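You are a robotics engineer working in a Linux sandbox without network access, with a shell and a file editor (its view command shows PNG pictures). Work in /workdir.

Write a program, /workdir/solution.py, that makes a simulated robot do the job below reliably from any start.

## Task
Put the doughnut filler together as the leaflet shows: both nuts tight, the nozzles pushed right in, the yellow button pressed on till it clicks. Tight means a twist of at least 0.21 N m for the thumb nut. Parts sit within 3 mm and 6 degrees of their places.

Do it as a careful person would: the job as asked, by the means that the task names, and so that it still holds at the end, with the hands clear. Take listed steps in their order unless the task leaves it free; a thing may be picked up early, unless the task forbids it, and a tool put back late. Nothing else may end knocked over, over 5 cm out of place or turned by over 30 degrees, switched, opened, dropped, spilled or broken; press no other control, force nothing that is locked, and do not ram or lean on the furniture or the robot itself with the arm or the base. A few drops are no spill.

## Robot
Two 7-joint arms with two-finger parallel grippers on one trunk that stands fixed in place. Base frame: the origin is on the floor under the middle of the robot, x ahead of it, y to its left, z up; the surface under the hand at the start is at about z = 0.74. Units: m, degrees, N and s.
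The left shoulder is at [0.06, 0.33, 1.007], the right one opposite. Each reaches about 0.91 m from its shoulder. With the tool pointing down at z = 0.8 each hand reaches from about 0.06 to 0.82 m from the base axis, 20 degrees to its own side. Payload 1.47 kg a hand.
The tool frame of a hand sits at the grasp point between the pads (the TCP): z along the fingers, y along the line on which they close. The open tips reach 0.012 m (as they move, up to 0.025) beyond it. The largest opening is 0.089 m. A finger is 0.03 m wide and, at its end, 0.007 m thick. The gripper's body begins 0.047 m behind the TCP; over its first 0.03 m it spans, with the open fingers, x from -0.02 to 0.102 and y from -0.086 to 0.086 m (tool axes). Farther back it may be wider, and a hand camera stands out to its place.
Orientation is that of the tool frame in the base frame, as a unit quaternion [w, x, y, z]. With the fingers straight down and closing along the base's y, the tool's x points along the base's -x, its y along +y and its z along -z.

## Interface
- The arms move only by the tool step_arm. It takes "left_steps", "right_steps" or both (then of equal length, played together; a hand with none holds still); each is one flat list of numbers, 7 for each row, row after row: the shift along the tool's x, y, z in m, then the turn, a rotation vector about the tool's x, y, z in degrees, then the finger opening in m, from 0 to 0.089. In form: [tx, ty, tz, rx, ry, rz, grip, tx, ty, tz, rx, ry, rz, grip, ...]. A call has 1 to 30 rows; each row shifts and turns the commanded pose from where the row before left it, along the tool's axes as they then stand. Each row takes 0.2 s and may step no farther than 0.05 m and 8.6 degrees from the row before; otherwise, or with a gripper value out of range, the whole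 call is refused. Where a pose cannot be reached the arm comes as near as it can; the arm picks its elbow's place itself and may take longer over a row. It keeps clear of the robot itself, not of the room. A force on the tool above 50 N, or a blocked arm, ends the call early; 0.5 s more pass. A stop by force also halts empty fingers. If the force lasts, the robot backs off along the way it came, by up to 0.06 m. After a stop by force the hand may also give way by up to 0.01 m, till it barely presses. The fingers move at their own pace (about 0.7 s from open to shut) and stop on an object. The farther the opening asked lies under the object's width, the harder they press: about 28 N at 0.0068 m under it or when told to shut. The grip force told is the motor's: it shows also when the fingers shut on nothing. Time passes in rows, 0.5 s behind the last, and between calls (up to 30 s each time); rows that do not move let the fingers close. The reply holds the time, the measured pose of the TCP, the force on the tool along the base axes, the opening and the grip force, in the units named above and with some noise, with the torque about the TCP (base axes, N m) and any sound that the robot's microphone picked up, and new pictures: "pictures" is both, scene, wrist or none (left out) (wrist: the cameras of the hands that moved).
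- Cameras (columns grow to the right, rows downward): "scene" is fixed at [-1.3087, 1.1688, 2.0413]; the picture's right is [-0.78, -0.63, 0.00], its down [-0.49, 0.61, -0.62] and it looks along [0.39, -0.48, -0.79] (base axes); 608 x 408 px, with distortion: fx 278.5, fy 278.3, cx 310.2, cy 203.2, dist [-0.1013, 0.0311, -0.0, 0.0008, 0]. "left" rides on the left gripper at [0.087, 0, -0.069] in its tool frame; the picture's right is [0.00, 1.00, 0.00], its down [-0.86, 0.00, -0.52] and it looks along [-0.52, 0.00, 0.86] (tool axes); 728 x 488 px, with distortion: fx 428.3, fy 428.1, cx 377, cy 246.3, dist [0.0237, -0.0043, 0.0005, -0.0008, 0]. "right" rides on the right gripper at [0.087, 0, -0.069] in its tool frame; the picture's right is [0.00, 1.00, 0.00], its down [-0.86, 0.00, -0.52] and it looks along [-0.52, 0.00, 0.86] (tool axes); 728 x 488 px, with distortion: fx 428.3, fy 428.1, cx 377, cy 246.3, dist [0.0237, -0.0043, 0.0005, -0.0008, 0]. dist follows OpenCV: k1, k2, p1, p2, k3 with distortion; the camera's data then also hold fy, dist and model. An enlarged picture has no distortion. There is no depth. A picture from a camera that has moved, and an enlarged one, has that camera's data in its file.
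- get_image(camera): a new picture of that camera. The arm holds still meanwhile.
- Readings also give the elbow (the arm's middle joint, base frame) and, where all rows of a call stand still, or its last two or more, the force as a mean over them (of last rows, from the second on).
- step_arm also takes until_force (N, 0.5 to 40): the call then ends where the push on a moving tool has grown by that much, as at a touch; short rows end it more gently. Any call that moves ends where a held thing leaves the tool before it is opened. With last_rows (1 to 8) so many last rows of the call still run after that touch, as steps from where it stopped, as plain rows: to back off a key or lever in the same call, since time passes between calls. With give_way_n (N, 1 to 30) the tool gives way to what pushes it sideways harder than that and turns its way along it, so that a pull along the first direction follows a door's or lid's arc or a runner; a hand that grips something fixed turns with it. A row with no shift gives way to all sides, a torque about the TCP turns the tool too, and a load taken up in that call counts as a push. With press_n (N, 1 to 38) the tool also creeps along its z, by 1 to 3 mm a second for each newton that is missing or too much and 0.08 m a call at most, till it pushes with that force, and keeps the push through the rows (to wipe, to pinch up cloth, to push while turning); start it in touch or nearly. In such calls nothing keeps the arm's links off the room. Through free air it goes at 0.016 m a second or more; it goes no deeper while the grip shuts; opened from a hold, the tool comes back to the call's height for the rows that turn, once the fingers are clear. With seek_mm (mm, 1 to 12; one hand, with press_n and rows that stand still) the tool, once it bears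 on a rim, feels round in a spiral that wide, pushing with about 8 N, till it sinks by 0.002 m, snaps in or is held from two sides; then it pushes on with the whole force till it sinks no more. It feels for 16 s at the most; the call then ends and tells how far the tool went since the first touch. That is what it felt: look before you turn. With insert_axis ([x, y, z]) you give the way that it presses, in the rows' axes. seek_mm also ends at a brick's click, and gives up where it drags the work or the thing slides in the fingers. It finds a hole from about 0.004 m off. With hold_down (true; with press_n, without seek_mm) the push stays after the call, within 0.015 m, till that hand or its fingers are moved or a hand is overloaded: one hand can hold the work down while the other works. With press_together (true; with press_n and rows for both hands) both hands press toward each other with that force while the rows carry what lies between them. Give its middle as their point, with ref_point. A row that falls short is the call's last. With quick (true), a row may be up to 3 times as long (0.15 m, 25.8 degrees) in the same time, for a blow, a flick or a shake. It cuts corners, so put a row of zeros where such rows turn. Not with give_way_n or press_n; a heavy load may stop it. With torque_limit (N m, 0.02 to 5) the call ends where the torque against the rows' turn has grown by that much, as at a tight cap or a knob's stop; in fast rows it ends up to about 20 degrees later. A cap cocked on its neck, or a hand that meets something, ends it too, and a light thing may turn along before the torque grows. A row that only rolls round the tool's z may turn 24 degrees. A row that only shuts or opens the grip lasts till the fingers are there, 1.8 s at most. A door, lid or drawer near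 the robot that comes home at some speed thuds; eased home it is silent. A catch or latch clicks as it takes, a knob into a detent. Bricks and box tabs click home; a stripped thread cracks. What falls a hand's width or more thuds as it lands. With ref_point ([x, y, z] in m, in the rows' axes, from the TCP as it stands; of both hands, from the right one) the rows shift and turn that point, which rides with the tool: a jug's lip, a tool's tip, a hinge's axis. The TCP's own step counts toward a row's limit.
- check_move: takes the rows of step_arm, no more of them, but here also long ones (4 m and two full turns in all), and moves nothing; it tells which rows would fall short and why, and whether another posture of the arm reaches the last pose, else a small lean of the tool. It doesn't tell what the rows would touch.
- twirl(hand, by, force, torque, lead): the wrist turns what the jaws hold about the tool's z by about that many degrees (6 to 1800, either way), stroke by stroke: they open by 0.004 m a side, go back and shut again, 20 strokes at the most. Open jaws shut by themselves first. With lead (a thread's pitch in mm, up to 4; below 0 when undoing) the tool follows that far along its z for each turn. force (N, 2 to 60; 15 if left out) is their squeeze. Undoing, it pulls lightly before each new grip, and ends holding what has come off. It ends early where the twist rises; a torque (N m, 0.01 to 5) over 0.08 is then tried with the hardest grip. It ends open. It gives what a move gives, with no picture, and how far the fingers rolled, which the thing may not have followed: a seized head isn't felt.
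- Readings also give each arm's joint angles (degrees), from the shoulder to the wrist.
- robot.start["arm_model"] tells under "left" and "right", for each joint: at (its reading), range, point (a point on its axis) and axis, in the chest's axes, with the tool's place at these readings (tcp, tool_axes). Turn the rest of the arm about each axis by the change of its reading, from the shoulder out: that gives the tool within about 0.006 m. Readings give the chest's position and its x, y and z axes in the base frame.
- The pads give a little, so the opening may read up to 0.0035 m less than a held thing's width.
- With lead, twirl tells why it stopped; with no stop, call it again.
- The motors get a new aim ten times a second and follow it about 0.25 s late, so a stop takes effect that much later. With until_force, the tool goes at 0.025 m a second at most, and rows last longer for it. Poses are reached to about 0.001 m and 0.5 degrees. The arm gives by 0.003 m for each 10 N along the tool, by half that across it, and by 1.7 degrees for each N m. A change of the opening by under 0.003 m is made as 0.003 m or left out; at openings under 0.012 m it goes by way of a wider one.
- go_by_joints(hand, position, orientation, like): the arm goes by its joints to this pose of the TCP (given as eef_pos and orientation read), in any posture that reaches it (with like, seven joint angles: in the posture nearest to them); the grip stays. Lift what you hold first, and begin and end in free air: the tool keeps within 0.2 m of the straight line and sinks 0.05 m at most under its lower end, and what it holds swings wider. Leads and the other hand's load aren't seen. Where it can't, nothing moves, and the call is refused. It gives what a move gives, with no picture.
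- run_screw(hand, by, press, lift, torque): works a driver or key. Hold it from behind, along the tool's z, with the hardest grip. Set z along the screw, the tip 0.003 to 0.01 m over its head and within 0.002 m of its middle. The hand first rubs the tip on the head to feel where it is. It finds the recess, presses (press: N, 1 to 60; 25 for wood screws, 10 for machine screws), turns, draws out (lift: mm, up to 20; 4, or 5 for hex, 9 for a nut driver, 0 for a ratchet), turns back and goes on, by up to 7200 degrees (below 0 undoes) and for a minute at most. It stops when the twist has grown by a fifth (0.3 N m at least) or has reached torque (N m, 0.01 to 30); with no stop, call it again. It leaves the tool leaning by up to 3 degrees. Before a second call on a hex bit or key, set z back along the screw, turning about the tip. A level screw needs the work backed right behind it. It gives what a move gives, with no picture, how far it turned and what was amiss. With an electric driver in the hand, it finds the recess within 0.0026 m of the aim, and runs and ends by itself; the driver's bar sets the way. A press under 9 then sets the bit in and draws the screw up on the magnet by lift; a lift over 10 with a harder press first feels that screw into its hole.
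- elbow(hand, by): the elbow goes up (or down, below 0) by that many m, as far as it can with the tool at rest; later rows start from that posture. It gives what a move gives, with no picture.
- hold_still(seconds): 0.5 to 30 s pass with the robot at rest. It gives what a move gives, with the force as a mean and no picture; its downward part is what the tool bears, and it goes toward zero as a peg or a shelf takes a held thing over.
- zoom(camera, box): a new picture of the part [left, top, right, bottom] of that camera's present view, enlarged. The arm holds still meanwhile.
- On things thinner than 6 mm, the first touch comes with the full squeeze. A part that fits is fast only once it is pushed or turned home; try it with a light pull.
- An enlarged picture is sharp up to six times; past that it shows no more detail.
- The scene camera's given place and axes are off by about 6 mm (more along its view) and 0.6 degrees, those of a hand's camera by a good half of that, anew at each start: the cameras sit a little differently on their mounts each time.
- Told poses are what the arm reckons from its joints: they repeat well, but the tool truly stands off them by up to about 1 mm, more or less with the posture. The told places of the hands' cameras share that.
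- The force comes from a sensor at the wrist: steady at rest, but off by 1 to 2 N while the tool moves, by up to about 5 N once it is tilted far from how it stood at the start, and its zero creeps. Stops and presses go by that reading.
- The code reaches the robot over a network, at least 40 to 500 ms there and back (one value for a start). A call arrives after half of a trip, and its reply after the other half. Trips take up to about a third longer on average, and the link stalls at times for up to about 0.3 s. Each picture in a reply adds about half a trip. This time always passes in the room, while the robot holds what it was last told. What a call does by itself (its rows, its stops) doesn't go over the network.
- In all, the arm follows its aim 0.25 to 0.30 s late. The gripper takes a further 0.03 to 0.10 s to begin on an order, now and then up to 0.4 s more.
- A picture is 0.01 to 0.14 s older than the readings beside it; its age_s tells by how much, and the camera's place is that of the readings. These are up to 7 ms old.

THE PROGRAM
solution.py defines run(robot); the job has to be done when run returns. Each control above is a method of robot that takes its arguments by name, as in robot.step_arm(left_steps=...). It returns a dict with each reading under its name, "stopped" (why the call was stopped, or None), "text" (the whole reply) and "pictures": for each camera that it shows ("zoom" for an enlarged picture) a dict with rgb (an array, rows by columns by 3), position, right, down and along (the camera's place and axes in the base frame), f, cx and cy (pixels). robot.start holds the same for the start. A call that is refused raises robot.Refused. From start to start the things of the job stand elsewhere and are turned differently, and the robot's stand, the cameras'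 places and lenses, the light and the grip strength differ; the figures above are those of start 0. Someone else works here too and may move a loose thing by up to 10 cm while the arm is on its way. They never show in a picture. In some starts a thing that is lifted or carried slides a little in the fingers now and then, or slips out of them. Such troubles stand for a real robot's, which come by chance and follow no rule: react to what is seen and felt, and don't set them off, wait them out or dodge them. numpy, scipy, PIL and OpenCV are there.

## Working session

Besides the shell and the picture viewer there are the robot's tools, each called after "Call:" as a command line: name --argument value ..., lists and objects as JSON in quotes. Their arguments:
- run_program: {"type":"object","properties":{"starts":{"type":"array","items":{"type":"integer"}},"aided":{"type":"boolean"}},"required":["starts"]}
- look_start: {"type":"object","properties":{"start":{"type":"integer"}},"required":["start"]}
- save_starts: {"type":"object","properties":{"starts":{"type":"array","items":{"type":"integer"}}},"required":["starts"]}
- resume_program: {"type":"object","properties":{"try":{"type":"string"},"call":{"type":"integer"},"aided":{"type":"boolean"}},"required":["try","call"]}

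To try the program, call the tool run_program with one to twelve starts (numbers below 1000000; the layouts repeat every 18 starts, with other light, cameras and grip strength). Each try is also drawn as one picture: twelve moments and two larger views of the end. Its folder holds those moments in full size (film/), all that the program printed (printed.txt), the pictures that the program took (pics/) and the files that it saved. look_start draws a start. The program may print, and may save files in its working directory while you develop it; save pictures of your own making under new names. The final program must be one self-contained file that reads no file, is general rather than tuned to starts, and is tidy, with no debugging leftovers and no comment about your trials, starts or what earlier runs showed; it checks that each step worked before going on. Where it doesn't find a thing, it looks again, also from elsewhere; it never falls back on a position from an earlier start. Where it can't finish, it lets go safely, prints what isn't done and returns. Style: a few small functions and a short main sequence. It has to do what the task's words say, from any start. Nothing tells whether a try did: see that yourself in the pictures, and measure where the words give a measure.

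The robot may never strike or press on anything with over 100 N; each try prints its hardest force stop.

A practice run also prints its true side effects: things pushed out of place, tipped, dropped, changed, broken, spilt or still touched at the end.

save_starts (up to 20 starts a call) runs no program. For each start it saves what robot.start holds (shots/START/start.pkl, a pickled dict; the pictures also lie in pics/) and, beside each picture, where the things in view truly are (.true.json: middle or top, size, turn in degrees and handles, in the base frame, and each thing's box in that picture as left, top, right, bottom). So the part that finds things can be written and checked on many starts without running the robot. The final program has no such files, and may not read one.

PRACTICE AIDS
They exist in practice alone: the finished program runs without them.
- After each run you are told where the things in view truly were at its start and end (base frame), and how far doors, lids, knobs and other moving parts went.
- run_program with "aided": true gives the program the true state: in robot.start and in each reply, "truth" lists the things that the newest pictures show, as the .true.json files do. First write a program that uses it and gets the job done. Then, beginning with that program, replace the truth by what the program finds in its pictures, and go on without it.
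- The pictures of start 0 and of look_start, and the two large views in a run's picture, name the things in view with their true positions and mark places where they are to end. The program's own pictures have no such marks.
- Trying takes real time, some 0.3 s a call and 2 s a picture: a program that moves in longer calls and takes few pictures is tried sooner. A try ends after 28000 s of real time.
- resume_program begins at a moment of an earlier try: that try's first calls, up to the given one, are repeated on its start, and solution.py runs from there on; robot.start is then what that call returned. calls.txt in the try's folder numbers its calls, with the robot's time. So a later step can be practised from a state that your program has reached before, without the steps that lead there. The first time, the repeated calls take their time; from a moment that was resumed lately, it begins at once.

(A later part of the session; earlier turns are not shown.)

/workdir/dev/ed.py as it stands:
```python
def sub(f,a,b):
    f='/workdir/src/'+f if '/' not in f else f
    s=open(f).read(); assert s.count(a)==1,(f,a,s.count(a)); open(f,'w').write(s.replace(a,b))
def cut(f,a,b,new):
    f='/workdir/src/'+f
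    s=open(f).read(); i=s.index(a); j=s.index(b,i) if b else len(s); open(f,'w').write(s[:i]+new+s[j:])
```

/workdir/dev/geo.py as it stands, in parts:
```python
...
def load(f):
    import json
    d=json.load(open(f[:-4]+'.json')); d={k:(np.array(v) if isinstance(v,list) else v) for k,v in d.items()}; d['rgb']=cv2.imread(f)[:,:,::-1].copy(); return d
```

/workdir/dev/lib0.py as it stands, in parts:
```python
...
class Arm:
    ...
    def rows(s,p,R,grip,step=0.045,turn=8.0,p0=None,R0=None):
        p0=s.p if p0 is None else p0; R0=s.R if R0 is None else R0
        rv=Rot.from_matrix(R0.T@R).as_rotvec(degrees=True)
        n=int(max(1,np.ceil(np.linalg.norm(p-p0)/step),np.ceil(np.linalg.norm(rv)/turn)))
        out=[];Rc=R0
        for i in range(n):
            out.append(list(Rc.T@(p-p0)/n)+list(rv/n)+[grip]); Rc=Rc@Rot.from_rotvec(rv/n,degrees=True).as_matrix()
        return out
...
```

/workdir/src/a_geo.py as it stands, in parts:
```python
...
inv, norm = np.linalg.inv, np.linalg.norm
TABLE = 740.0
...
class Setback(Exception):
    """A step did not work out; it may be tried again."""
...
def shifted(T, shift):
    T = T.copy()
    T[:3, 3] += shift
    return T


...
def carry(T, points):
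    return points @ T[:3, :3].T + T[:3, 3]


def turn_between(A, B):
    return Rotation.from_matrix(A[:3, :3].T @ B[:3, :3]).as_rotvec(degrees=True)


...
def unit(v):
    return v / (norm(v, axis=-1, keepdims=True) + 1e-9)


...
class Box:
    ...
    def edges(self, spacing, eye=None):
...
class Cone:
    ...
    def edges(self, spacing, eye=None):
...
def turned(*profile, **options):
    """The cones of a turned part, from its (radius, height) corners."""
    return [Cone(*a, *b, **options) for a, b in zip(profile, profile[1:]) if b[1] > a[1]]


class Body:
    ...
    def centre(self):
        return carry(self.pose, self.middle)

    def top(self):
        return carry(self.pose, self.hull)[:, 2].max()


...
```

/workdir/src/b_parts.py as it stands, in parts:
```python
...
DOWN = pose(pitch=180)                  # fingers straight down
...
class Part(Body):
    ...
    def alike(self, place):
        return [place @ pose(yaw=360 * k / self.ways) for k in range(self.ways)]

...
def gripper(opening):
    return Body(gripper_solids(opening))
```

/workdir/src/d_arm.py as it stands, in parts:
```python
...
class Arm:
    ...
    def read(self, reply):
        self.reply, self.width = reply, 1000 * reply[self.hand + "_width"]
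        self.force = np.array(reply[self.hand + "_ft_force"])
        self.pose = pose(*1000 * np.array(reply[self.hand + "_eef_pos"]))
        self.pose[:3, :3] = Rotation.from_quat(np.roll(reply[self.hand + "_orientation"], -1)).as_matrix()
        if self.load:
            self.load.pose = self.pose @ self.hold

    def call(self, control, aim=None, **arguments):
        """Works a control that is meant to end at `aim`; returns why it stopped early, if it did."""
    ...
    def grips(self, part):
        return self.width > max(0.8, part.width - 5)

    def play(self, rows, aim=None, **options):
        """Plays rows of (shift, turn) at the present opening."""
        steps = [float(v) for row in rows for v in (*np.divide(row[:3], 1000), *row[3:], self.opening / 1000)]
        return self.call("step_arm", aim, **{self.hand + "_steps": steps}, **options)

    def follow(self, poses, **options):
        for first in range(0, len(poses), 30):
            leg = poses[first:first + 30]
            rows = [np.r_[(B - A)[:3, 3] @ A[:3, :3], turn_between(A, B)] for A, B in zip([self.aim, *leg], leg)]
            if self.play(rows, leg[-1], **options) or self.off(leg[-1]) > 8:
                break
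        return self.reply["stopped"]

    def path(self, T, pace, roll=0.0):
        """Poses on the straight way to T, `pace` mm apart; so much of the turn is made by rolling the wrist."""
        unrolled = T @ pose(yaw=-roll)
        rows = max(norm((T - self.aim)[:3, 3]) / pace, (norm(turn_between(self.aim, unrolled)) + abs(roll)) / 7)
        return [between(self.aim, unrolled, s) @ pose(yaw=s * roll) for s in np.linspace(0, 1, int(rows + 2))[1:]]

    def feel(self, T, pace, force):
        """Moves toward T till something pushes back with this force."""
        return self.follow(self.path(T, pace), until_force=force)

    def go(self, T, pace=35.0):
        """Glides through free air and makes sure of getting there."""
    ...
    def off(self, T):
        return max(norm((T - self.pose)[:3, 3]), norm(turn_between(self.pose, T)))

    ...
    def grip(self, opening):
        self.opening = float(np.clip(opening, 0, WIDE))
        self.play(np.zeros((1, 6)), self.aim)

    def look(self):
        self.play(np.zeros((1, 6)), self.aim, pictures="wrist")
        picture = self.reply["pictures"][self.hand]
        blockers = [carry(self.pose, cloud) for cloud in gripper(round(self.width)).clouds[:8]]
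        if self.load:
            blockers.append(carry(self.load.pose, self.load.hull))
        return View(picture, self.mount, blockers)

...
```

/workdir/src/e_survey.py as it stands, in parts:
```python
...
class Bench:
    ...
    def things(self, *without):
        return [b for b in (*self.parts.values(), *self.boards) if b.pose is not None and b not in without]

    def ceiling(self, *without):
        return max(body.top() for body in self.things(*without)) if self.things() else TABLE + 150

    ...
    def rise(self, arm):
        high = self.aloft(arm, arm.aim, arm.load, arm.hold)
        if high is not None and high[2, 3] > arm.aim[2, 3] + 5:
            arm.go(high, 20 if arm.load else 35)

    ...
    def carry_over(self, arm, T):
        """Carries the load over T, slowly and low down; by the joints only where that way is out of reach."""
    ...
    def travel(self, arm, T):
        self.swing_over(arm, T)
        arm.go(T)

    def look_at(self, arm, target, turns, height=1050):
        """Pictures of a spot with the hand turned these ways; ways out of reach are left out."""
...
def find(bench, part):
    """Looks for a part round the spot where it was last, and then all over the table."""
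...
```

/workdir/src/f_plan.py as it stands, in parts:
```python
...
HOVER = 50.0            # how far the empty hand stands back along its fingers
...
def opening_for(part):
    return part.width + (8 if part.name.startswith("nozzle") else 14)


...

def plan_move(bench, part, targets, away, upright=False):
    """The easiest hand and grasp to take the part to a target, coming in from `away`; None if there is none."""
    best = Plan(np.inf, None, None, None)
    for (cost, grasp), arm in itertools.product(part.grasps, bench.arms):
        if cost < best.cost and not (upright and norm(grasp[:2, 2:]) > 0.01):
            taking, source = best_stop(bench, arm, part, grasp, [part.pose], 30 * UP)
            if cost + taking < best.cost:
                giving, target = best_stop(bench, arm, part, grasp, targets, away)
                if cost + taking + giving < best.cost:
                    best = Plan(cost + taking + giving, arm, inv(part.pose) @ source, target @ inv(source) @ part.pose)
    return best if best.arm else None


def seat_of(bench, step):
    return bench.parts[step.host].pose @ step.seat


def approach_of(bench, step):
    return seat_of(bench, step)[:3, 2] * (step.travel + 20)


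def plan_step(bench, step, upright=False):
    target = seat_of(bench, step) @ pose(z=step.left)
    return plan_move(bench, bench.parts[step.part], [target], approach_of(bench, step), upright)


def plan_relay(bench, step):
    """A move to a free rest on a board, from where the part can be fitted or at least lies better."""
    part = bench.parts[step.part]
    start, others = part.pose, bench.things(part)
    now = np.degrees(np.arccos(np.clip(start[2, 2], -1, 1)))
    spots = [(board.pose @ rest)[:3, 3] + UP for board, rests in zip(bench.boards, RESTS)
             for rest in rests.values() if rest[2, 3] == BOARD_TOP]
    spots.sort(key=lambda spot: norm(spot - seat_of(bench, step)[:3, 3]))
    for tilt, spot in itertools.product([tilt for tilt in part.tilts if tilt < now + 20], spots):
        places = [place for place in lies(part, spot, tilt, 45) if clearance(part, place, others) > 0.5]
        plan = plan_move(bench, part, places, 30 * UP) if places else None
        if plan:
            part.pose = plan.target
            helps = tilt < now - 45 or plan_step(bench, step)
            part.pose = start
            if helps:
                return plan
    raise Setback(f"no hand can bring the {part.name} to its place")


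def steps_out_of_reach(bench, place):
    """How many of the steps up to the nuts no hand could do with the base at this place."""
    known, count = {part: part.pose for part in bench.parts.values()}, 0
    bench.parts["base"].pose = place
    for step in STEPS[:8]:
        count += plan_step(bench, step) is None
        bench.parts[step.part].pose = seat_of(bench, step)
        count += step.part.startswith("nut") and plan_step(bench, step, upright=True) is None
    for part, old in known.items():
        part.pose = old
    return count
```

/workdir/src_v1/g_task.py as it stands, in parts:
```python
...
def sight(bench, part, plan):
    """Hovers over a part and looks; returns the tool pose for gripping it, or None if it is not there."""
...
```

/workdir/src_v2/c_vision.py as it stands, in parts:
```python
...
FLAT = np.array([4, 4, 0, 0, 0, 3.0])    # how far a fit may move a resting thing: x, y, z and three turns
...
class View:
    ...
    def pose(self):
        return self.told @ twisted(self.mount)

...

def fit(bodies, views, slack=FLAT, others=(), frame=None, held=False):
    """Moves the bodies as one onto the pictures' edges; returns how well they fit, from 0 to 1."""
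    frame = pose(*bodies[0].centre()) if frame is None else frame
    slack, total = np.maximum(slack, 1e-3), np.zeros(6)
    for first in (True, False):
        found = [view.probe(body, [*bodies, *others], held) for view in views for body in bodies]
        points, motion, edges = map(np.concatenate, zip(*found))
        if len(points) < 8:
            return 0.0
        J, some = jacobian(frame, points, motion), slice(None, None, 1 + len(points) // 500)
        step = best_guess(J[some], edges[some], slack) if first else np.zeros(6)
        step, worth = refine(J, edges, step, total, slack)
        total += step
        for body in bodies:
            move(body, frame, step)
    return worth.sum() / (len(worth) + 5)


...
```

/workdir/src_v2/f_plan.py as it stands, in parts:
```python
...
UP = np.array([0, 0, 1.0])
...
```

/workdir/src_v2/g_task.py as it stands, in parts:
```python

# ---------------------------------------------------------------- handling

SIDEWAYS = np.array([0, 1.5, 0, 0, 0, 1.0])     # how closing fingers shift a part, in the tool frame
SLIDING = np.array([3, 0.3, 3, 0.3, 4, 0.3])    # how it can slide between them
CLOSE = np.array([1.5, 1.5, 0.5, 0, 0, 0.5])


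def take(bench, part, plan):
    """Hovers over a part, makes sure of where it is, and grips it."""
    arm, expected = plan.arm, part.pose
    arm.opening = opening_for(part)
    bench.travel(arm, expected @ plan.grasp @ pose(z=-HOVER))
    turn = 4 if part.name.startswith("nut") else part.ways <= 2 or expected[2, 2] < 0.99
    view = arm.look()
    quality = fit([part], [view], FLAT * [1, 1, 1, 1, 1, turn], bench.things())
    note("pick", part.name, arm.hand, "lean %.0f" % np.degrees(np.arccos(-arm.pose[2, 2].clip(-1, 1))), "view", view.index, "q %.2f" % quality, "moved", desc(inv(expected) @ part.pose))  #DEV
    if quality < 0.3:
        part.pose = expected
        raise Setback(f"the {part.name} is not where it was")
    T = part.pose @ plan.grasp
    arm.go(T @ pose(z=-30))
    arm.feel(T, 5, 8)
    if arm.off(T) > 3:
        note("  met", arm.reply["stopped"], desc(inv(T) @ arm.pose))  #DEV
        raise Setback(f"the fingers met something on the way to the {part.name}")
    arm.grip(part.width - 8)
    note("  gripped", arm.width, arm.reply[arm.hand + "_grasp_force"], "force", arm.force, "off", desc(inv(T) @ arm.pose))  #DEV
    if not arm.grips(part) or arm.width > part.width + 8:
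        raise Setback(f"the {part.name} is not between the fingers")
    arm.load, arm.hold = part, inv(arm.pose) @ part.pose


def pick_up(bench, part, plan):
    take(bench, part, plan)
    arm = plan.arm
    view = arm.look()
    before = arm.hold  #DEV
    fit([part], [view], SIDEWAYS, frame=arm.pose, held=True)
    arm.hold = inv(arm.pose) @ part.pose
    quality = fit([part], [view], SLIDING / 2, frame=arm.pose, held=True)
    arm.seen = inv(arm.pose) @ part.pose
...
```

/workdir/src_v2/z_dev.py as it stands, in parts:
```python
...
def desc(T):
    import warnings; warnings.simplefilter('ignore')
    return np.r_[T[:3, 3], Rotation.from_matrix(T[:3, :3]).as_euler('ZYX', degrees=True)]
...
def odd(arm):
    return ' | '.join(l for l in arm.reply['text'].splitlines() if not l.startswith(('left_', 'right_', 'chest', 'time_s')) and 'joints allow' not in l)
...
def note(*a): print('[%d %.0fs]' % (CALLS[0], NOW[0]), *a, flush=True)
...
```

```bash
cd /workdir && python3 - <<'E'
exec(open('/workdir/dev/ed.py').read())
sub('c_vision.py','''def fit(bodies, views, slack=FLAT, others=(), frame=None, held=False):
    """Moves the bodies as one onto the pictures' edges; returns how well they fit, from 0 to 1."""''','''def fit(bodies, views, slack=FLAT, others=(), frame=None, held=False, least=8):
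    """Moves the bodies as one onto the pictures' edges.

    Returns how well they fit, from 0 to 1, or NaN if fewer than `least` of their edge points are in sight.
    """''')
sub('c_vision.py','''        if len(points) < 8:
            return 0.0''','''        if len(points) < (least if first else 1):
            return np.nan''')
sub('f_plan.py','''def plan_move(bench, part, targets, away, upright=False):''','''def plan_move(bench, part, targets, away=30 * UP, upright=False, lift=30 * UP):''')
sub('f_plan.py','''[part.pose], 30 * UP)
            if cost + taking''','''[part.pose], lift)
            if cost + taking''')
sub('f_plan.py','''plan = plan_move(bench, part, places, 30 * UP) if places else None''','''plan = plan_move(bench, part, places) if places else None''')
cut('f_plan.py','def plan_step','def plan_relay','''def misfit(bench, step):
    """How far a part is off its seat: sideways, short of it along its axis, and turned."""
    part = bench.parts[step.part]
    seat = nearest_way(part, seat_of(bench, step))
    shift, turn = carry(inv(seat) @ part.pose, part.middle) - part.middle, turn_between(seat, part.pose)
    return norm(shift[:2]), shift[2], norm(turn[:2] if part.ways > 2 else turn)


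def nearest_way(part, place):
    return min(part.alike(place), key=lambda way: norm(turn_between(way, part.pose)))


def plan_step(bench, step):
    target = seat_of(bench, step) @ pose(z=step.left)
    return plan_move(bench, bench.parts[step.part], [target], approach_of(bench, step))


def plan_hold(bench, step):
    """A hold on a part that is entered on its seat; for a nut, one that can turn it."""
    part, away = bench.parts[step.part], approach_of(bench, step)
    return plan_move(bench, part, [part.pose], away, part.name.startswith("nut"), away)


''')
sub('f_plan.py','plan_step(bench, step, upright=True) is None','plan_hold(bench, step) is None')
open('/workdir/src/g_task.py','w').write('''

# ---------------------------------------------------------------- handling

SIDEWAYS = np.array([0, 1.5, 0, 0, 0, 1.0])     # how closing fingers shift a part, in the tool frame
SLIDING = np.array([3, 0.3, 3, 0.3, 4, 0.3])    # how it can slide between them
CLOSE = np.array([1.5, 1.5, 0.7, 0, 0, 0.5])    # how far the filler may be off its last known place
PLAY = np.array([0.7, 0.7, 0, 0, 0, 0.3])       # the play of a part on its seat
PITCH, TIGHT = 1.25, 0.3


def take(bench, part, plan):
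    """Hovers over a part, makes sure of where it is, and grips it."""
    arm, expected = plan.arm, part.pose
    arm.opening = opening_for(part)
    bench.travel(arm, expected @ plan.grasp @ pose(z=-HOVER))
    turn = 4 if part.name.startswith("nut") else part.ways <= 2 or expected[2, 2] < 0.99
    view = arm.look()
    quality = fit([part], [view], FLAT * [1, 1, 1, 1, 1, turn], bench.things())
    note("pick", part.name, arm.hand, "lean %.0f" % np.degrees(np.arccos(-arm.pose[2, 2].clip(-1, 1))), "view", view.index, "q %.2f" % quality, "moved", desc(inv(expected) @ part.pose))  #DEV
    if quality < 0.2:
        part.pose = expected
        raise Setback(f"the {part.name} is not where it was")
    T = part.pose @ plan.grasp
    arm.go(T @ pose(z=-30))
    arm.feel(T, 5, 8)
    if arm.off(T) > 3:
        note("  met", arm.reply["stopped"], desc(inv(T) @ arm.pose))  #DEV
        raise Setback(f"the fingers met something on the way to the {part.name}")
    arm.grip(part.width - 8)
    note("  gripped", arm.width, arm.reply[arm.hand + "_grasp_force"], "force", arm.force, "off", desc(inv(T) @ arm.pose))  #DEV
    if not arm.grips(part) or arm.width > part.width + 8:
        raise Setback(f"the {part.name} is not between the fingers")
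    arm.load, arm.hold, arm.origin = part, inv(arm.pose) @ part.pose, None


def pick_up(bench, part, plan):
    take(bench, part, plan)
    arm = plan.arm
    view = arm.look()
    before = arm.hold  #DEV
    fit([part], [view], SIDEWAYS, frame=arm.pose, held=True)
    arm.hold, arm.origin = inv(arm.pose) @ part.pose, part.pose
    quality = fit([part], [view], SLIDING / 2, frame=arm.pose, held=True)
    arm.seen = inv(arm.pose) @ part.pose
    note("  held view", view.index, "q %.2f" % quality, "side", desc(arm.hold @ inv(before)), "seen", desc(arm.seen @ inv(arm.hold)))  #DEV
    arm.go(shifted(arm.aim, 30 * UP), 10)
    note("  lifted", arm.width, "force", arm.force)  #DEV


def release(arm):
    """Opens the fingers and draws the hand back along them."""
    if arm.load:
        part, arm.load = arm.load, None
        arm.grip(opening_for(part))
    arm.go(arm.aim @ pose(z=-HOVER), 17)


def set_down(arm):
    """Lowers the held part till it rests on something, and lets go of it."""
    height = carry(arm.load.pose, arm.load.hull)[:, 2].min() - TABLE
    arm.feel(shifted(arm.aim, -UP * (height + 3)), 5, 5)
    release(arm)


def lay_down(bench, arm, place):
    over = shifted(place @ inv(arm.hold), 25 * UP)
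    bench.carry_over(arm, over)
    arm.go(over, 15)
    set_down(arm)


def check_hold(arm, view):
    """Allows for the held part having slid in the fingers."""
    part = arm.load
    part.pose = arm.pose @ arm.seen
    unmoved = fit([part], [view], np.full(6, 0.02), frame=arm.pose, held=True)
    quality = fit([part], [view], SLIDING, frame=arm.pose, held=True)
    seen = inv(arm.pose) @ part.pose
    slid = norm(carry(seen, part.hull) - carry(arm.seen, part.hull), axis=1).max()
    note("  hold view", view.index, "q %.2f %.2f" % (unmoved, quality), "slid %.1f" % slid, desc(seen @ inv(arm.seen)))  #DEV
    if quality > unmoved + 0.15 and slid > 1.5:
        arm.hold, arm.seen = seen @ inv(arm.seen) @ arm.hold, seen
    part.pose = arm.pose @ arm.hold


def check_machine(bench, views, others=()):
    """Corrects the filler's place by these pictures, if they show enough of it."""
    before = bench.machine[0].pose  #DEV
    sunk = TABLE - bench.machine[0].pose[2, 3]
    for body in bench.machine:
        body.pose = shifted(body.pose, sunk * UP)
    quality = fit(bench.machine, views, CLOSE, others, least=60)
    note("  machine view", [view.index for view in views], "q %.2f" % quality, "moved", desc(inv(before) @ bench.machine[0].pose)[:4])  #DEV
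    if quality < 0.2:
        raise Setback("the filler is not where it was")


def line_up(bench, arm, step, way):
    """Brings the held part before its seat and looks at both; returns the tool pose that seats it."""
    def home():
        return seat_of(bench, step) @ way @ inv(arm.hold)

    bench.carry_over(arm, shifted(home(), approach_of(bench, step)))
    views = []
    for _ in range(2):
        views.append(arm.look())
        check_machine(bench, views)
        before = seat_of(bench, step)  #DEV
        if bench.parts[step.host] is not bench.machine[0]:
            quality = fit([bench.parts[step.host]], views, PLAY, bench.machine, least=30)
            note("  host q %.2f" % quality, "moved", desc(inv(before) @ seat_of(bench, step))[:4])  #DEV
        check_hold(arm, views[-1])
        over = shifted(home(), approach_of(bench, step))
        if arm.off(over) < 5:
            break
        arm.go(over, 15)
    return home()


def press(arm, axis, force, rows=np.zeros((10, 6)), **options):
    """Pushes against the axis with this force, through these rows."""
    arm.play(rows, press_n=force, insert_axis=(-axis @ arm.pose[:3, :3]).tolist(), **options)


def waggle(arm, axis):
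    """Turns a long part to and fro under a light push, for when only one of its ends has gone in."""
    turns = np.diff(np.r_[0, np.sin(np.arange(1, 17) * np.pi / 4) * np.linspace(0.5, 1.5, 16)])
    press(arm, axis, 5, [np.r_[0, 0, 0, turn * axis @ arm.pose[:3, :3]] for turn in turns])


def insert(arm, step, home, axis):
    """Slides the held part on, feeling round for the way where it catches; says whether it got there."""
    def short():
        return (arm.pose - home)[:3, 3] @ axis

    def state(what):  #DEV
        note("  " + what, bool(arm.reply["stopped"]), "short %.1f" % short(), "off", desc(inv(shifted(home, axis * short())) @ arm.pose), arm.force, arm.reply[arm.hand + "_moment"], arm.heard)  #DEV
    long = arm.load.ways <= 2
    arm.go(shifted(home, axis * (step.travel - step.left + 4)), 10)
    for leeway in (2, 3, 4):
        arm.feel(shifted(arm.aim, -axis * (short() + 1.5)), 2.5, 5)
        state("lowered")  #DEV
        if short() > leeway:
            press(arm, axis, 6 if long else 9, np.zeros((2, 6)), seek_mm=4)
            state("sought")  #DEV
        if short() > leeway and long:
            waggle(arm, axis)
            state("waggled")  #DEV
        if arm.off(shifted(home, axis * short())) > (3.5 if long else 11):
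            break
        if short() < leeway:
            return True
    return False


def place(bench, step):
    """Takes a part to its seat, if need be by way of a better rest, and enters it there."""
    part = bench.parts[step.part]
    for _ in range(3):
        plan = plan_step(bench, step)
        if plan:
            break
        plan = plan_relay(bench, step)
        note("relay to", desc(plan.target))  #DEV
        pick_up(bench, part, plan)
        lay_down(bench, plan.arm, plan.target)
        find(bench, part)
    else:
        raise Setback(f"no hand can bring the {part.name} to its place")
    arm, way, axis = plan.arm, inv(seat_of(bench, step)) @ plan.target, seat_of(bench, step)[:3, 2]
    pick_up(bench, part, plan)
    for _ in range(3):
        home = line_up(bench, arm, step, way)
        if insert(arm, step, home, axis):
            arm.origin = None
            return arm
        arm.go(shifted(arm.aim, axis * (step.travel + 15 - (arm.pose - home)[:3, 3] @ axis)), 10)
    raise Setback(f"the {part.name} does not go on")


def hold_entered(bench, step):
    plan = plan_hold(bench, step)
    if plan is None:
        raise Setback(f"no hand can get at the {step.part}")
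    take(bench, bench.parts[step.part], plan)
    return plan.arm


def screw_down(bench, step, arm):
    """Turns a nut that sits on its stud till it is tight."""
    if arm and arm.pose[2, 2] > -0.999:
        arm = release(arm)
    arm = arm or hold_entered(bench, step)
    nut, arm.load, rolled = arm.load, None, 0
    start, left = arm.pose[:3, 3], np.clip(misfit(bench, step)[1], 0, step.left)
    arm.opening = opening_for(nut) - 5
    if NOTWIRL: nut.pose = shifted(nut.pose, 0 * UP); arm.grip(43); return arm  #DEV
    while rolled < 3600:
        stopped = arm.call("twirl", hand=arm.hand, by=720, force=20, torque=TIGHT, lead=PITCH)
        rolled += abs(arm.reply["fingers rolled"])
        note("  twirled", odd(arm), "at", arm.pose[:3, 3] - start, arm.width, arm.force)  #DEV
        arm.opening = arm.width
        if stopped:
            break
        yaw = np.degrees(np.arctan2(-arm.pose[0, 1], arm.pose[1, 1]))
        arm.go(pose(*start - UP * min(left, rolled * PITCH / 360), yaw) @ DOWN, 2)
    if "torque" not in (stopped or ""):
        raise Setback(f"the {nut.name} did not get tight ({stopped})")
    return arm


def push_in(bench, step, arm):
    """Pushes an entered nozzle right in."""
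    arm = arm or hold_entered(bench, step)
    for force in (13, 18, 25):
        press(arm, seat_of(bench, step)[:3, 2], force)
        note("  pushed", force, odd(arm)[:150], np.array(misfit(bench, step)), arm.force)  #DEV
        if misfit(bench, step)[1] < 1.5:
            break
    return arm


def click_on(bench, step, arm):
    """Presses on the entered button with shut fingers till it clicks."""
    if arm:
        release(arm)
    button, plan = bench.parts[step.part], plan_hold(bench, step)
    if plan is None:
        raise Setback("no hand can get at the button")
    arm, T = plan.arm, button.pose @ plan.grasp
    tips = carry(T, gripper(0).hull)
    T = shifted(T, [*button.centre()[:2], button.top()] - tips[tips[:, 2] < tips[:, 2].min() + 1].mean(0))
    arm.opening = 0
    bench.travel(arm, shifted(T, 25 * UP))
    arm.feel(shifted(T, -6 * UP), 2.5, 5)
    note("  touched", odd(arm)[:100], desc(inv(T) @ arm.pose), arm.force)  #DEV
    for force in (20, 30, 38, 38):
        if not any("snap" in hand.heard for hand in bench.arms):
            press(arm, UP, force)
            note("  pressed", force, odd(arm)[:100], desc(inv(T) @ arm.pose), arm.force, [k for k in arm.reply if "hear" in k])  #DEV
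    if not any("snap" in hand.heard for hand in bench.arms):
        print("The button was pressed as hard as the hand can, but no click was heard.")
    arm.go(shifted(T, 10 * UP), 5)
    arm.opening = opening_for(button)
    return arm


FASTENINGS = {"nut": screw_down, "nozzle": push_in, "button": click_on}


def is_seated(bench, step, leeway):
    side, short, turn = misfit(bench, step)
    if NOTWIRL and "nut" in step.part: short -= 7.3  #DEV
    return np.hypot(side, short) < leeway and turn < 1.5 * leeway


def check_seat(bench, arm, step):
    """Looks whether the part that the hand has just left sits in its place; a doubt gets more pictures."""
    part, views = bench.parts[step.part], [arm.look()]
    way = inv(seat_of(bench, step)) @ nearest_way(part, seat_of(bench, step))
    if NOTWIRL and "nut" in step.part: way = way @ pose(z=7.3)  #DEV
    slack = np.array([0.7, 0.7, 4, 2, 2, 15 if part.name.startswith("nut") else 0.7])
    for turns, leeway in (((), 2), ((-90, 0, 90), 2.8)):
        views += bench.look_at(arm, seat_of(bench, step)[:3, 3], turns, 1000)
        part.pose = seat_of(bench, step) @ way
        check_machine(bench, views, [part])
        part.pose = seat_of(bench, step) @ way
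        quality = fit([part], views, slack, bench.machine, frame=part.pose)
        note("  placed view", [view.index for view in views], "q %.2f" % quality, "misfit", np.array(misfit(bench, step)))  #DEV
        if quality > 0.25 and is_seated(bench, step, leeway):
            part.pose = seat_of(bench, step) @ way
            fit([part], views, PLAY, bench.machine)
            return
    raise Setback(f"the {part.name} does not sit in its place")


def fit_part(bench, step):
    """Does one step of the leaflet, from wherever its part now is."""
    fasten, arm = FASTENINGS.get(step.part.split()[0]), None
    side, short, turn = misfit(bench, step)
    if not (side < 3.5 and turn < 8 and short < step.travel - 2 if fasten else is_seated(bench, step, 2.8)):
        arm = place(bench, step)
    if fasten:
        arm = fasten(bench, step, arm)
    if arm:
        release(arm)
        check_seat(bench, arm, step)
    bench.machine.append(bench.parts[step.part])


def let_go(bench):
    """Frees both hands, whatever they were doing, and lifts them clear."""
    for arm in bench.arms:
        with contextlib.suppress(Setback):
            if arm.load and arm.origin is not None:
                lay_down(bench, arm, arm.origin)
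        with contextlib.suppress(Setback):
            if arm.load and arm.origin is not None:
                set_down(arm)
        with contextlib.suppress(Setback):
            if arm.load or arm.pose[2, 3] < bench.ceiling():
                arm.load = None
                arm.grip(max(arm.opening, arm.width + 8))
                release(arm)
        with contextlib.suppress(Setback):
            bench.rise(arm)


def attempt(bench, part, action, tries=5):
    """Does something with a part; after a setback, lets go, finds things anew and tries again."""
    for count in range(tries):
        try:
            if count:
                find(bench, part)
            return action()
        except Setback as setback:
            print(f"{part.name}: {setback}")
            note("  SETBACK", desc(part.pose))  #DEV
            let_go(bench)
            if "filler" in str(setback):
                find(bench, bench.machine[0])
    raise Setback(f"the {part.name} could not be dealt with")


def bring_base_near(bench):
    """Slides the base toward the robot by its plinth, if it stands too far off to be worked on."""
    base, front = bench.machine[0], -unit(sum(board.pose[:3, 1] for board in bench.boards))
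    room = min((board.pose - base.pose)[:3, 3] @ front for board in bench.boards) + 105
    counts = {}
    for distance in np.arange(0, max(room, 1), 20):
        counts[distance] = steps_out_of_reach(bench, shifted(base.pose, front * distance))
        if counts[distance] == 0:
            break
    distance = min(counts, key=counts.get)
    note("pull", distance, "room", room, counts)  #DEV
    if distance > 0:
        start, shift = base.pose, front * min(distance + 20, room)
        plan = plan_move(bench, base, [shifted(start, shift)])
        if plan is None:
            raise Setback("no hand can pull the base nearer")
        try:
            take(bench, base, plan)
            plan.arm.follow(plan.arm.path(shifted(plan.arm.aim, shift), 6))
            note("  pulled", plan.arm.reply["stopped"], plan.arm.force, plan.arm.width, desc(inv(shifted(start, shift)) @ base.pose))  #DEV
            release(plan.arm)
        finally:
            base.pose = shifted(start, (base.pose - start)[:3, 3] * [1, 1, 0])
        find(bench, base)
''')
E
```

```text
(no output)
```

```bash
cd /workdir; ls; ls src dev; wc -l src/*.py; cat src/a_geo.py src/b_parts.py
```

```text
dev
pics
runs
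shots
solution.py
src
src_v1
src_v2
start0
dev:
a.png
b.png
ba.py
build.sh
c.png
cal13.pkl
calv.py
corr_left.npy
corr_right.npy
dims.py
ed.py
f2.py
fitdims.py
geo.py
kin.py
lay.py
lib0.py
m1.py
m2.py
m3.py
m4.py
mem.log
mk.py
mont.py
o1.txt
o2.txt
ov0.png
ov1.png
ov2.png
pr.sh
r1.py
r2.py
r3.py
t.py
t1.py
t2.py
t3.py
t4.py
t5.py
t6.py
t7.py
x1.py
x2.py
x3.py
x4.py
x5.py
x6.py

src:
a_geo.py
b_parts.py
c_vision.py
d_arm.py
e_survey.py
f_plan.py
g_task.py
z_dev.py
  187 src/a_geo.py
  137 src/b_parts.py
  216 src/c_vision.py
  156 src/d_arm.py
  205 src/e_survey.py
  123 src/f_plan.py
  349 src/g_task.py
   49 src/z_dev.py
 1422 total
"""Assembles the doughnut filler in the leaflet's order.

Lengths are in mm and angles in degrees; a pose is a 4 x 4 matrix in the robot's base frame.
Parts are modelled by boxes and cones, found by fitting the models' edges to the hand cameras'
pictures, and put in place with guarded moves.
"""
import collections
import contextlib
import copy
import functools
import itertools

import cv2
import numpy as np
from scipy.ndimage import maximum_filter1d
from scipy.spatial.transform import Rotation

inv, norm = np.linalg.inv, np.linalg.norm
TABLE = 740.0
BOARD_TOP = 22.0
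UP = np.array([0, 0, 1.0])


class Setback(Exception):
    """A step did not work out; it may be tried again."""


# ---------------------------------------------------------------- geometry

def pose(x=0.0, y=0.0, z=0.0, yaw=0.0, pitch=0.0, roll=0.0):
    T = np.eye(4)
    T[:3, :3] = Rotation.from_euler("ZYX", [yaw, pitch, roll], degrees=True).as_matrix()
    T[:3, 3] = x, y, z
    return T


def shifted(T, shift):
    T = T.copy()
    T[:3, 3] += shift
    return T


def twisted(delta):
    """The pose that shifts by delta[:3] and turns by the rotation vector delta[3:]."""
    T = pose(*delta[:3])
    T[:3, :3] = Rotation.from_rotvec(delta[3:], degrees=True).as_matrix()
    return T


def carry(T, points):
    return points @ T[:3, :3].T + T[:3, 3]


def turn_between(A, B):
    return Rotation.from_matrix(A[:3, :3].T @ B[:3, :3]).as_rotvec(degrees=True)


def between(A, B, share):
    return shifted(A @ twisted(np.r_[0, 0, 0, share * turn_between(A, B)]), share * (B - A)[:3, 3])


def unit(v):
    return v / (norm(v, axis=-1, keepdims=True) + 1e-9)


def line(a, b, spacing):
    """Rows of (point, tangent) along a straight edge."""
    count = int(norm(b - a) / spacing + 0.5)
    points = a + np.outer((np.arange(count) + 0.5) / max(count, 1), b - a)
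    return np.c_[points, np.tile(unit(b - a), (count, 1))]


def ring(radius, z, spacing, lobes):
    angle = np.linspace(0, 2 * np.pi, max(10, int(2 * np.pi * radius / spacing)), endpoint=False)
    radius = radius - lobes * np.cos(6 * angle)
    points = np.c_[radius * np.cos(angle), radius * np.sin(angle), np.full(len(angle), z)]
    return np.c_[points, unit(np.roll(points, 1, 0) - np.roll(points, -1, 0))]


class Box:
    """A box; of a `shiny` one, only the top's edges show well in a picture."""

    def __init__(self, length, width, z0, z1, at=np.eye(4), shiny=False):
        self.at, self.shiny = at @ pose(z=(z0 + z1) / 2), shiny
        self.half = np.array([length, width, z1 - z0]) / 2

    def distance(self, points):
        q = np.abs(points) - self.half
        return norm(np.maximum(q, 0), axis=-1) + np.minimum(q.max(-1), 0)

    def edges(self, spacing, eye=None):
        rows = []
        for axis, s1, s2 in itertools.product(range(3), (-1, 1), (-1, 1)):
            along, n1, n2 = np.roll(np.eye(3), -axis, 0) * [[1], [s1], [s2]] * self.half
            if eye is None or not self.shiny or (n1 + n2)[2] > 0:
                rows.append(line(n1 + n2 - along, n1 + n2 + along, spacing))
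        return np.vstack(rows)


class Cone:
    """A frustum round z, with six `lobes` this high; with no height it is just a circle, such as a hole's mouth."""

    def __init__(self, r0, z0, r1=None, z1=None, at=np.eye(4), lobes=0.0):
        self.at, self.r0, self.z0, self.lobes = at, r0, z0, lobes
        self.r1, self.z1 = (r0, z0) if r1 is None else (r1, z1)
        self.slope = (self.r1 - r0) / max(self.z1 - z0, 1e-6)

    def distance(self, points):
        z = points[..., 2]
        wall = self.r0 - self.lobes + self.slope * (np.clip(z, self.z0, self.z1) - self.z0)
        side = (np.hypot(points[..., 0], points[..., 1]) - wall) / np.hypot(1, self.slope)
        return np.maximum(side, np.maximum(self.z0 - z, z - self.z1))

    def edges(self, spacing, eye=None):
        rows = [ring(self.r1, self.z1, spacing, self.lobes)]
        if self.z1 == self.z0:
            return rows[0]
        sides = np.arange(4) * np.pi / 2
        if eye is not None:
            cosine = (self.r0 + self.slope * (eye[2] - self.z0)) / norm(eye[:2])
            sides = np.arctan2(eye[1], eye[0]) + np.array([-1, 1]) * np.arccos(cosine) if abs(cosine) < 1 else []
        for angle in sides:
            out = np.array([np.cos(angle), np.sin(angle), 0])
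            rows.append(line(self.r0 * out + [0, 0, self.z0], self.r1 * out + [0, 0, self.z1], spacing))
        return np.vstack(rows + [ring(self.r0, self.z0, spacing, self.lobes)])


def turned(*profile, **options):
    """The cones of a turned part, from its (radius, height) corners."""
    return [Cone(*a, *b, **options) for a, b in zip(profile, profile[1:]) if b[1] > a[1]]


class Body:
    def __init__(self, solids, place=None, spacing=5.0):
        self.solids, self.pose, self.spacing = solids, place, spacing
        self.clouds = [carry(solid.at, solid.edges(5.0)[:, :3]) for solid in solids]
        self.hull = np.vstack(self.clouds)
        self.middle = (self.hull.min(0) + self.hull.max(0)) / 2
        self.radius = norm(self.hull - self.middle, axis=1).max()

    def edges(self, spacing, eye=None):
        rows = []
        for solid in self.solids:
            e = solid.edges(spacing, None if eye is None else carry(inv(solid.at), eye))
            rows.append(np.c_[carry(solid.at, e[:, :3]), e[:, 3:] @ solid.at[:3, :3].T])
        return np.vstack(rows)

    def distance(self, points, place=None):
        """Signed distance of points from the body; far ones get a lower bound."""
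        local = carry(inv(self.pose if place is None else place), points)
        distance = norm(local - self.middle, axis=-1) - self.radius
        near = distance < 15
        if near.any():
            distance[near] = np.min([s.distance(carry(inv(s.at), local[near])) for s in self.solids], axis=0)
        return distance

    def centre(self):
        return carry(self.pose, self.middle)

    def top(self):
        return carry(self.pose, self.hull)[:, 2].max()


def gap(body, place, other, other_place):
    if norm(carry(place, body.middle) - carry(other_place, other.middle)) > body.radius + other.radius + 15:
        return 15.0
    return min(other.distance(carry(place, body.hull), other_place).min(),
               body.distance(carry(other_place, other.hull), place).min())


def clearance(body, place, others):
    """The least gap between a body at this place and the other bodies or the table."""
    return min([carry(place, body.hull)[:, 2].min() - TABLE] + [gap(body, place, other, other.pose) for other in others])


def cell(points):
    """Where points lie on a relief map, as (column, row)."""
    return np.clip(points[..., :2] / 5 + [20.5, 220.5], 0, [259, 439]).astype(np.int32)


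def relief(placed, up=1):
    """A map, 5 mm a cell, of how high these (body, pose) pairs reach; with up=-1, of minus how low."""
    image = np.full((440, 260), -1e4, np.float32)
    clouds = [carry(place, cloud) * [1, 1, up] for body, place in placed for cloud in body.clouds]
    for cloud in sorted(clouds, key=lambda cloud: cloud[:, 2].max()):
        cv2.fillConvexPoly(image, cv2.convexHull(cell(cloud)), cloud[:, 2].max())
    return image


# ---------------------------------------------------------------- the parts

DOWN = pose(pitch=180)                  # fingers straight down
STUD_X, PLINTH_Y, PLINTH_TOP, STUD_TOP = 78.0, 40.0, 60.0, 127.0
VALVE_X, SLEEVE_X, PORT_X, PORT_Z = -34.0, 40.0, 32.0, 15.0
FENCE_Y, DECK = -40.0, 28.0


class Part(Body):
    """A piece of the filler, with its origin in the middle of its underside.

    It is pinched across `width` at one of `spots`, which then lies one of `depths` behind the fingertips.
    It fits in so many `ways` round its axis, it can rest at these `tilts`, and it may have a telling `hue`.
    """

    def __init__(self, name, solids, width, spots, depths, ways=24, leans=range(-165, 181, 15), rolls=(0,),
                 tilts=(0,), hue=None, spacing=1.5):
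        super().__init__(solids, spacing=spacing)
        self.name, self.width, self.ways, self.tilts, self.hue = name, width, ways, tilts, hue
        self.choices, self.depths = (spots, leans, rolls, depths), depths

    def alike(self, place):
        return [place @ pose(yaw=360 * k / self.ways) for k in range(self.ways)]

    def grasps(self):
        """(awkwardness, tool pose in the part's frame), the plainest first."""
        found, spots = [], self.choices[0]
        offsets, flips = ((0, 10, -10), (0,)) if self.ways > 2 else ((0,), (0, 180)[:3 - self.ways])
        for spot, lean, roll, depth, offset, flip in itertools.product(*self.choices, offsets, flips):
            grasp = pose(*spot, flip, lean, roll) @ DOWN @ pose(offset, 0, depth - fingertip(self.width))
            if self.width < 5 or gap(self, np.eye(4), gripper(self.width + 3), grasp) > 0:
                cost = (norm(np.subtract(spot, spots[0])) + abs(depth - self.depths[0]) + abs(offset)) / 20
                found.append((cost + (abs(roll) + min(abs(lean), abs(abs(lean) - 90) + 15)) / 30, grasp))
        return sorted(found, key=lambda item: item[0])


def holes(z, valve_radius):
    radii = {-STUD_X: 4.5, VALVE_X: valve_radius, SLEEVE_X: 13.4, STUD_X: 4.5}
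    return [Cone(radius, z, at=pose(x)) for x, radius in radii.items()]


def make_base():
    solids = [Box(216.7, 156.6, 0, DECK, shiny=True), Box(182, 53.4, DECK, PLINTH_TOP, pose(0, PLINTH_Y), shiny=True)]
    for side in (-1, 1):
        solids += turned((3.9, PLINTH_TOP), (3.9, STUD_TOP - 1.2), (2.9, STUD_TOP), at=pose(side * STUD_X, PLINTH_Y))
        solids.append(Box(2.4, 63.5, DECK, DECK + 6, pose(side * 62.5, FENCE_Y)))
        solids += [Box(32, 2.4, DECK, DECK + 6, pose(side * 46, FENCE_Y + y)) for y in (-30.5, 30.5)]
    spots = [(x, PLINTH_Y, PLINTH_TOP - 10) for x in (0, -25, 25)]
    return Part("base", solids, 56, spots, (10, 5), 1, (0, 15, -15, 30, -30), (0, 6, -6, 12, -12), spacing=4)


def make_parts():
    ports = [Cone(5.2, 0, at=pose(x, -28, PORT_Z, roll=90)) for x in (-PORT_X, PORT_X)]
    collar = [Cone(18.3, 8, 18.3, 23.6, pose(VALVE_X)), Cone(13.4, 23.6, at=pose(VALVE_X))]
    pan = [Box(length, width, 0, 20, pose(side * x, side * y), shiny=True)
           for length, width, x, y in ((120, 1.2, 0, 27.4), (1.2, 56, 59.4, 0)) for side in (-1, 1)]
    valve = turned((8, 0), (9.7, 2.3), (9.7, 8), (5.9, 10.1), (5.9, 26))
    sleeve = turned((12.6, 0), (12.6, 31.6)) + [Cone(8.2, 31.6), Cone(8.2, 0)]
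    nut = turned((8.5, 0), (8.5, 17.5)) + turned((14.4, 17.5), (14.4, 27.5), (12.4, 30), lobes=0.63)
    nozzle = turned((3, 0), (5, 6), (5, 20), (8.5, 20), (8.5, 42), (3.5, 46), (3.5, 91))
    plunger = turned((7.6, 0), (7.6, 85), (4.9, 85), (4.9, 96.5))
    button = turned((12, 0), (12, 15), (19, 15), (19, 25), (15, 28))
    hopper = turned((10.5, 0), (13, 8), (13, 18), (18, 18), (18, 32), (47.7, 76), (47.7, 146)) + [Cone(46, 146)]
    lid = turned((45, 0), (45, 6), (49, 6), (49, 9), (7, 9), (7, 22), (14, 22), (14, 34), (6, 37))
    flat, along = dict(leans=(0, 15, -15, 30, -30, 45, -45), spacing=3), (0, -25, 25, -50, 50)
    parts = [
        make_base(),
        Part("pan", pan, 56, [(x, 0, 20) for x in along[:3]], (12, 7), 2, **flat),
        Part("block", [Box(184, 56, 0, 42)] + holes(42, 10.4) + ports, 56, [(x, 0, 30) for x in along], (18, 8), 1, **flat),
        Part("valve", valve, 12, [(0, 0, 22), (0, 0, 24)], (4.5, 9), tilts=(0, 102), hue=0),
        Part("sleeve", sleeve, 25, [(0, 0, 25), (0, 0, 18)], (7, 4), tilts=(0, 90), hue=135),
        Part("gasket", [Box(184, 52, 0, 3)] + holes(3, 10.3), 52, [(x, 0, 1.5) for x in along], (4, 1), 1, hue=22, **flat),
        Part("plate", [Box(184, 56, 0, 8)] + holes(8, 13.4) + collar, 56, [(x, 0, 4) for x in along], (5, 2), 1, **flat),
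        *(Part(f"nut {n}", nut, 28.5, [(0, 0, 23)], (4.5, 9), tilts=(0, 71, 90, 180)) for n in (1, 2)),
        *(Part(f"nozzle {n}", nozzle, 17, [(0, 0, 33)], (7, 11, 4), 72, tilts=(90,)) for n in (1, 2)),
        Part("plunger", plunger, 15.2, [(0, 0, 72), (0, 0, 55)], (12, 5), tilts=(0, 90)),
        Part("button", button, 38, [(0, 0, 20)], (10, 5), tilts=(0, 65, 90, 180), hue=50, spacing=2),
        Part("hopper", hopper, 4, [(0, 45.6, 134), (0, -45.6, 134)], (12, 5), leans=range(-60, 61, 15), tilts=(0, 64, 90), spacing=4),
        Part("lid", lid, 28, [(0, 0, 28)], (11, 5), spacing=3),
    ]
    return {part.name: part for part in parts}


# Where to look first for each part: the rests that the two drying boards have for them.
RESTS = [
    {"gasket": pose(0, -128, 30), "plate": pose(0, -36, 30), "block": pose(0, 60, 22),
     "nozzle 1": pose(13.5, 140, 39, pitch=90), "nozzle 2": pose(-114.5, 140, 39, pitch=90)},
    {"pan": pose(-50, -128, 22), "valve": pose(80, -125, 22), "sleeve": pose(80, -50, 22),
     "nut 1": pose(-90, -50, 15), "nut 2": pose(-15, -50, 15), "plunger": pose(30, 10, 4),
     "button": pose(-50, 8, 22), "hopper": pose(70, 105, 4), "lid": pose(-70, 105, 22)},
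]

# The leaflet's order: part, what it goes on, its place there, how far it slides on along its own axis,
# and how much of that way is left to its weight, its thread or its catch.
Step = collections.namedtuple("Step", "part host seat travel left", defaults=[0])
STEPS = [
    Step("pan", "base", pose(0, FENCE_Y, DECK), 6),
    Step("block", "base", pose(0, PLINTH_Y, PLINTH_TOP), 67),
    Step("valve", "block", pose(VALVE_X, 0, 26), 16),
    Step("sleeve", "block", pose(SLEEVE_X, 0, 26), 16),
    Step("gasket", "base", pose(0, PLINTH_Y, PLINTH_TOP + 42), 25, 3),
    Step("plate", "base", pose(0, PLINTH_Y, PLINTH_TOP + 45), 22),
    Step("nut 1", "base", pose(-STUD_X, PLINTH_Y, PLINTH_TOP + 53), 14, 7.3),
    Step("nut 2", "base", pose(STUD_X, PLINTH_Y, PLINTH_TOP + 53), 14, 7.3),
    Step("nozzle 1", "block", pose(-PORT_X, -8, PORT_Z, roll=90), 20),
    Step("nozzle 2", "block", pose(PORT_X, -8, PORT_Z, roll=90), 20),
    Step("plunger", "sleeve", pose(), 32),
    Step("button", "plunger", pose(z=85), 12, 2.5),
    Step("hopper", "plate", pose(VALVE_X, 0, 6), 18),
    Step("lid", "hopper", pose(z=139), 7),
]


def gripper_solids(opening):
    """Fingers, links, palm, wrist and camera in the tool frame."""
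    tip, solids = fingertip(opening), []
    for side in (-1, 1):
        inner = opening / 2
        solids += [Box(30, 7, tip - 10, tip, pose(0, side * (inner + 3.5))),
                   Box(30, 13, tip - 55, tip - 10, pose(0, side * (inner + 6.5))),
                   Box(16, 26, -85, tip - 62, pose(0, side * (39 + 0.76 * inner))),
                   Box(16, 22, tip - 70, tip - 42, pose(0, side * (inner + 20)))]
    return solids + [Box(46, 112, -77, -45), Box(72, 112, -150, -77), Box(34, 36, -124, -79, pose(-44)),
                     Cone(52, -270, 52, -150), Box(84, 40, -102, -60, pose(70))]


def fingertip(opening):
    """How far the tips reach beyond the TCP; they swing forward as they close."""
    return np.sqrt(55 ** 2 - (opening / 2 - 9) ** 2) - 30


@functools.lru_cache(None)
def gripper(opening):
    return Body(gripper_solids(opening))
```

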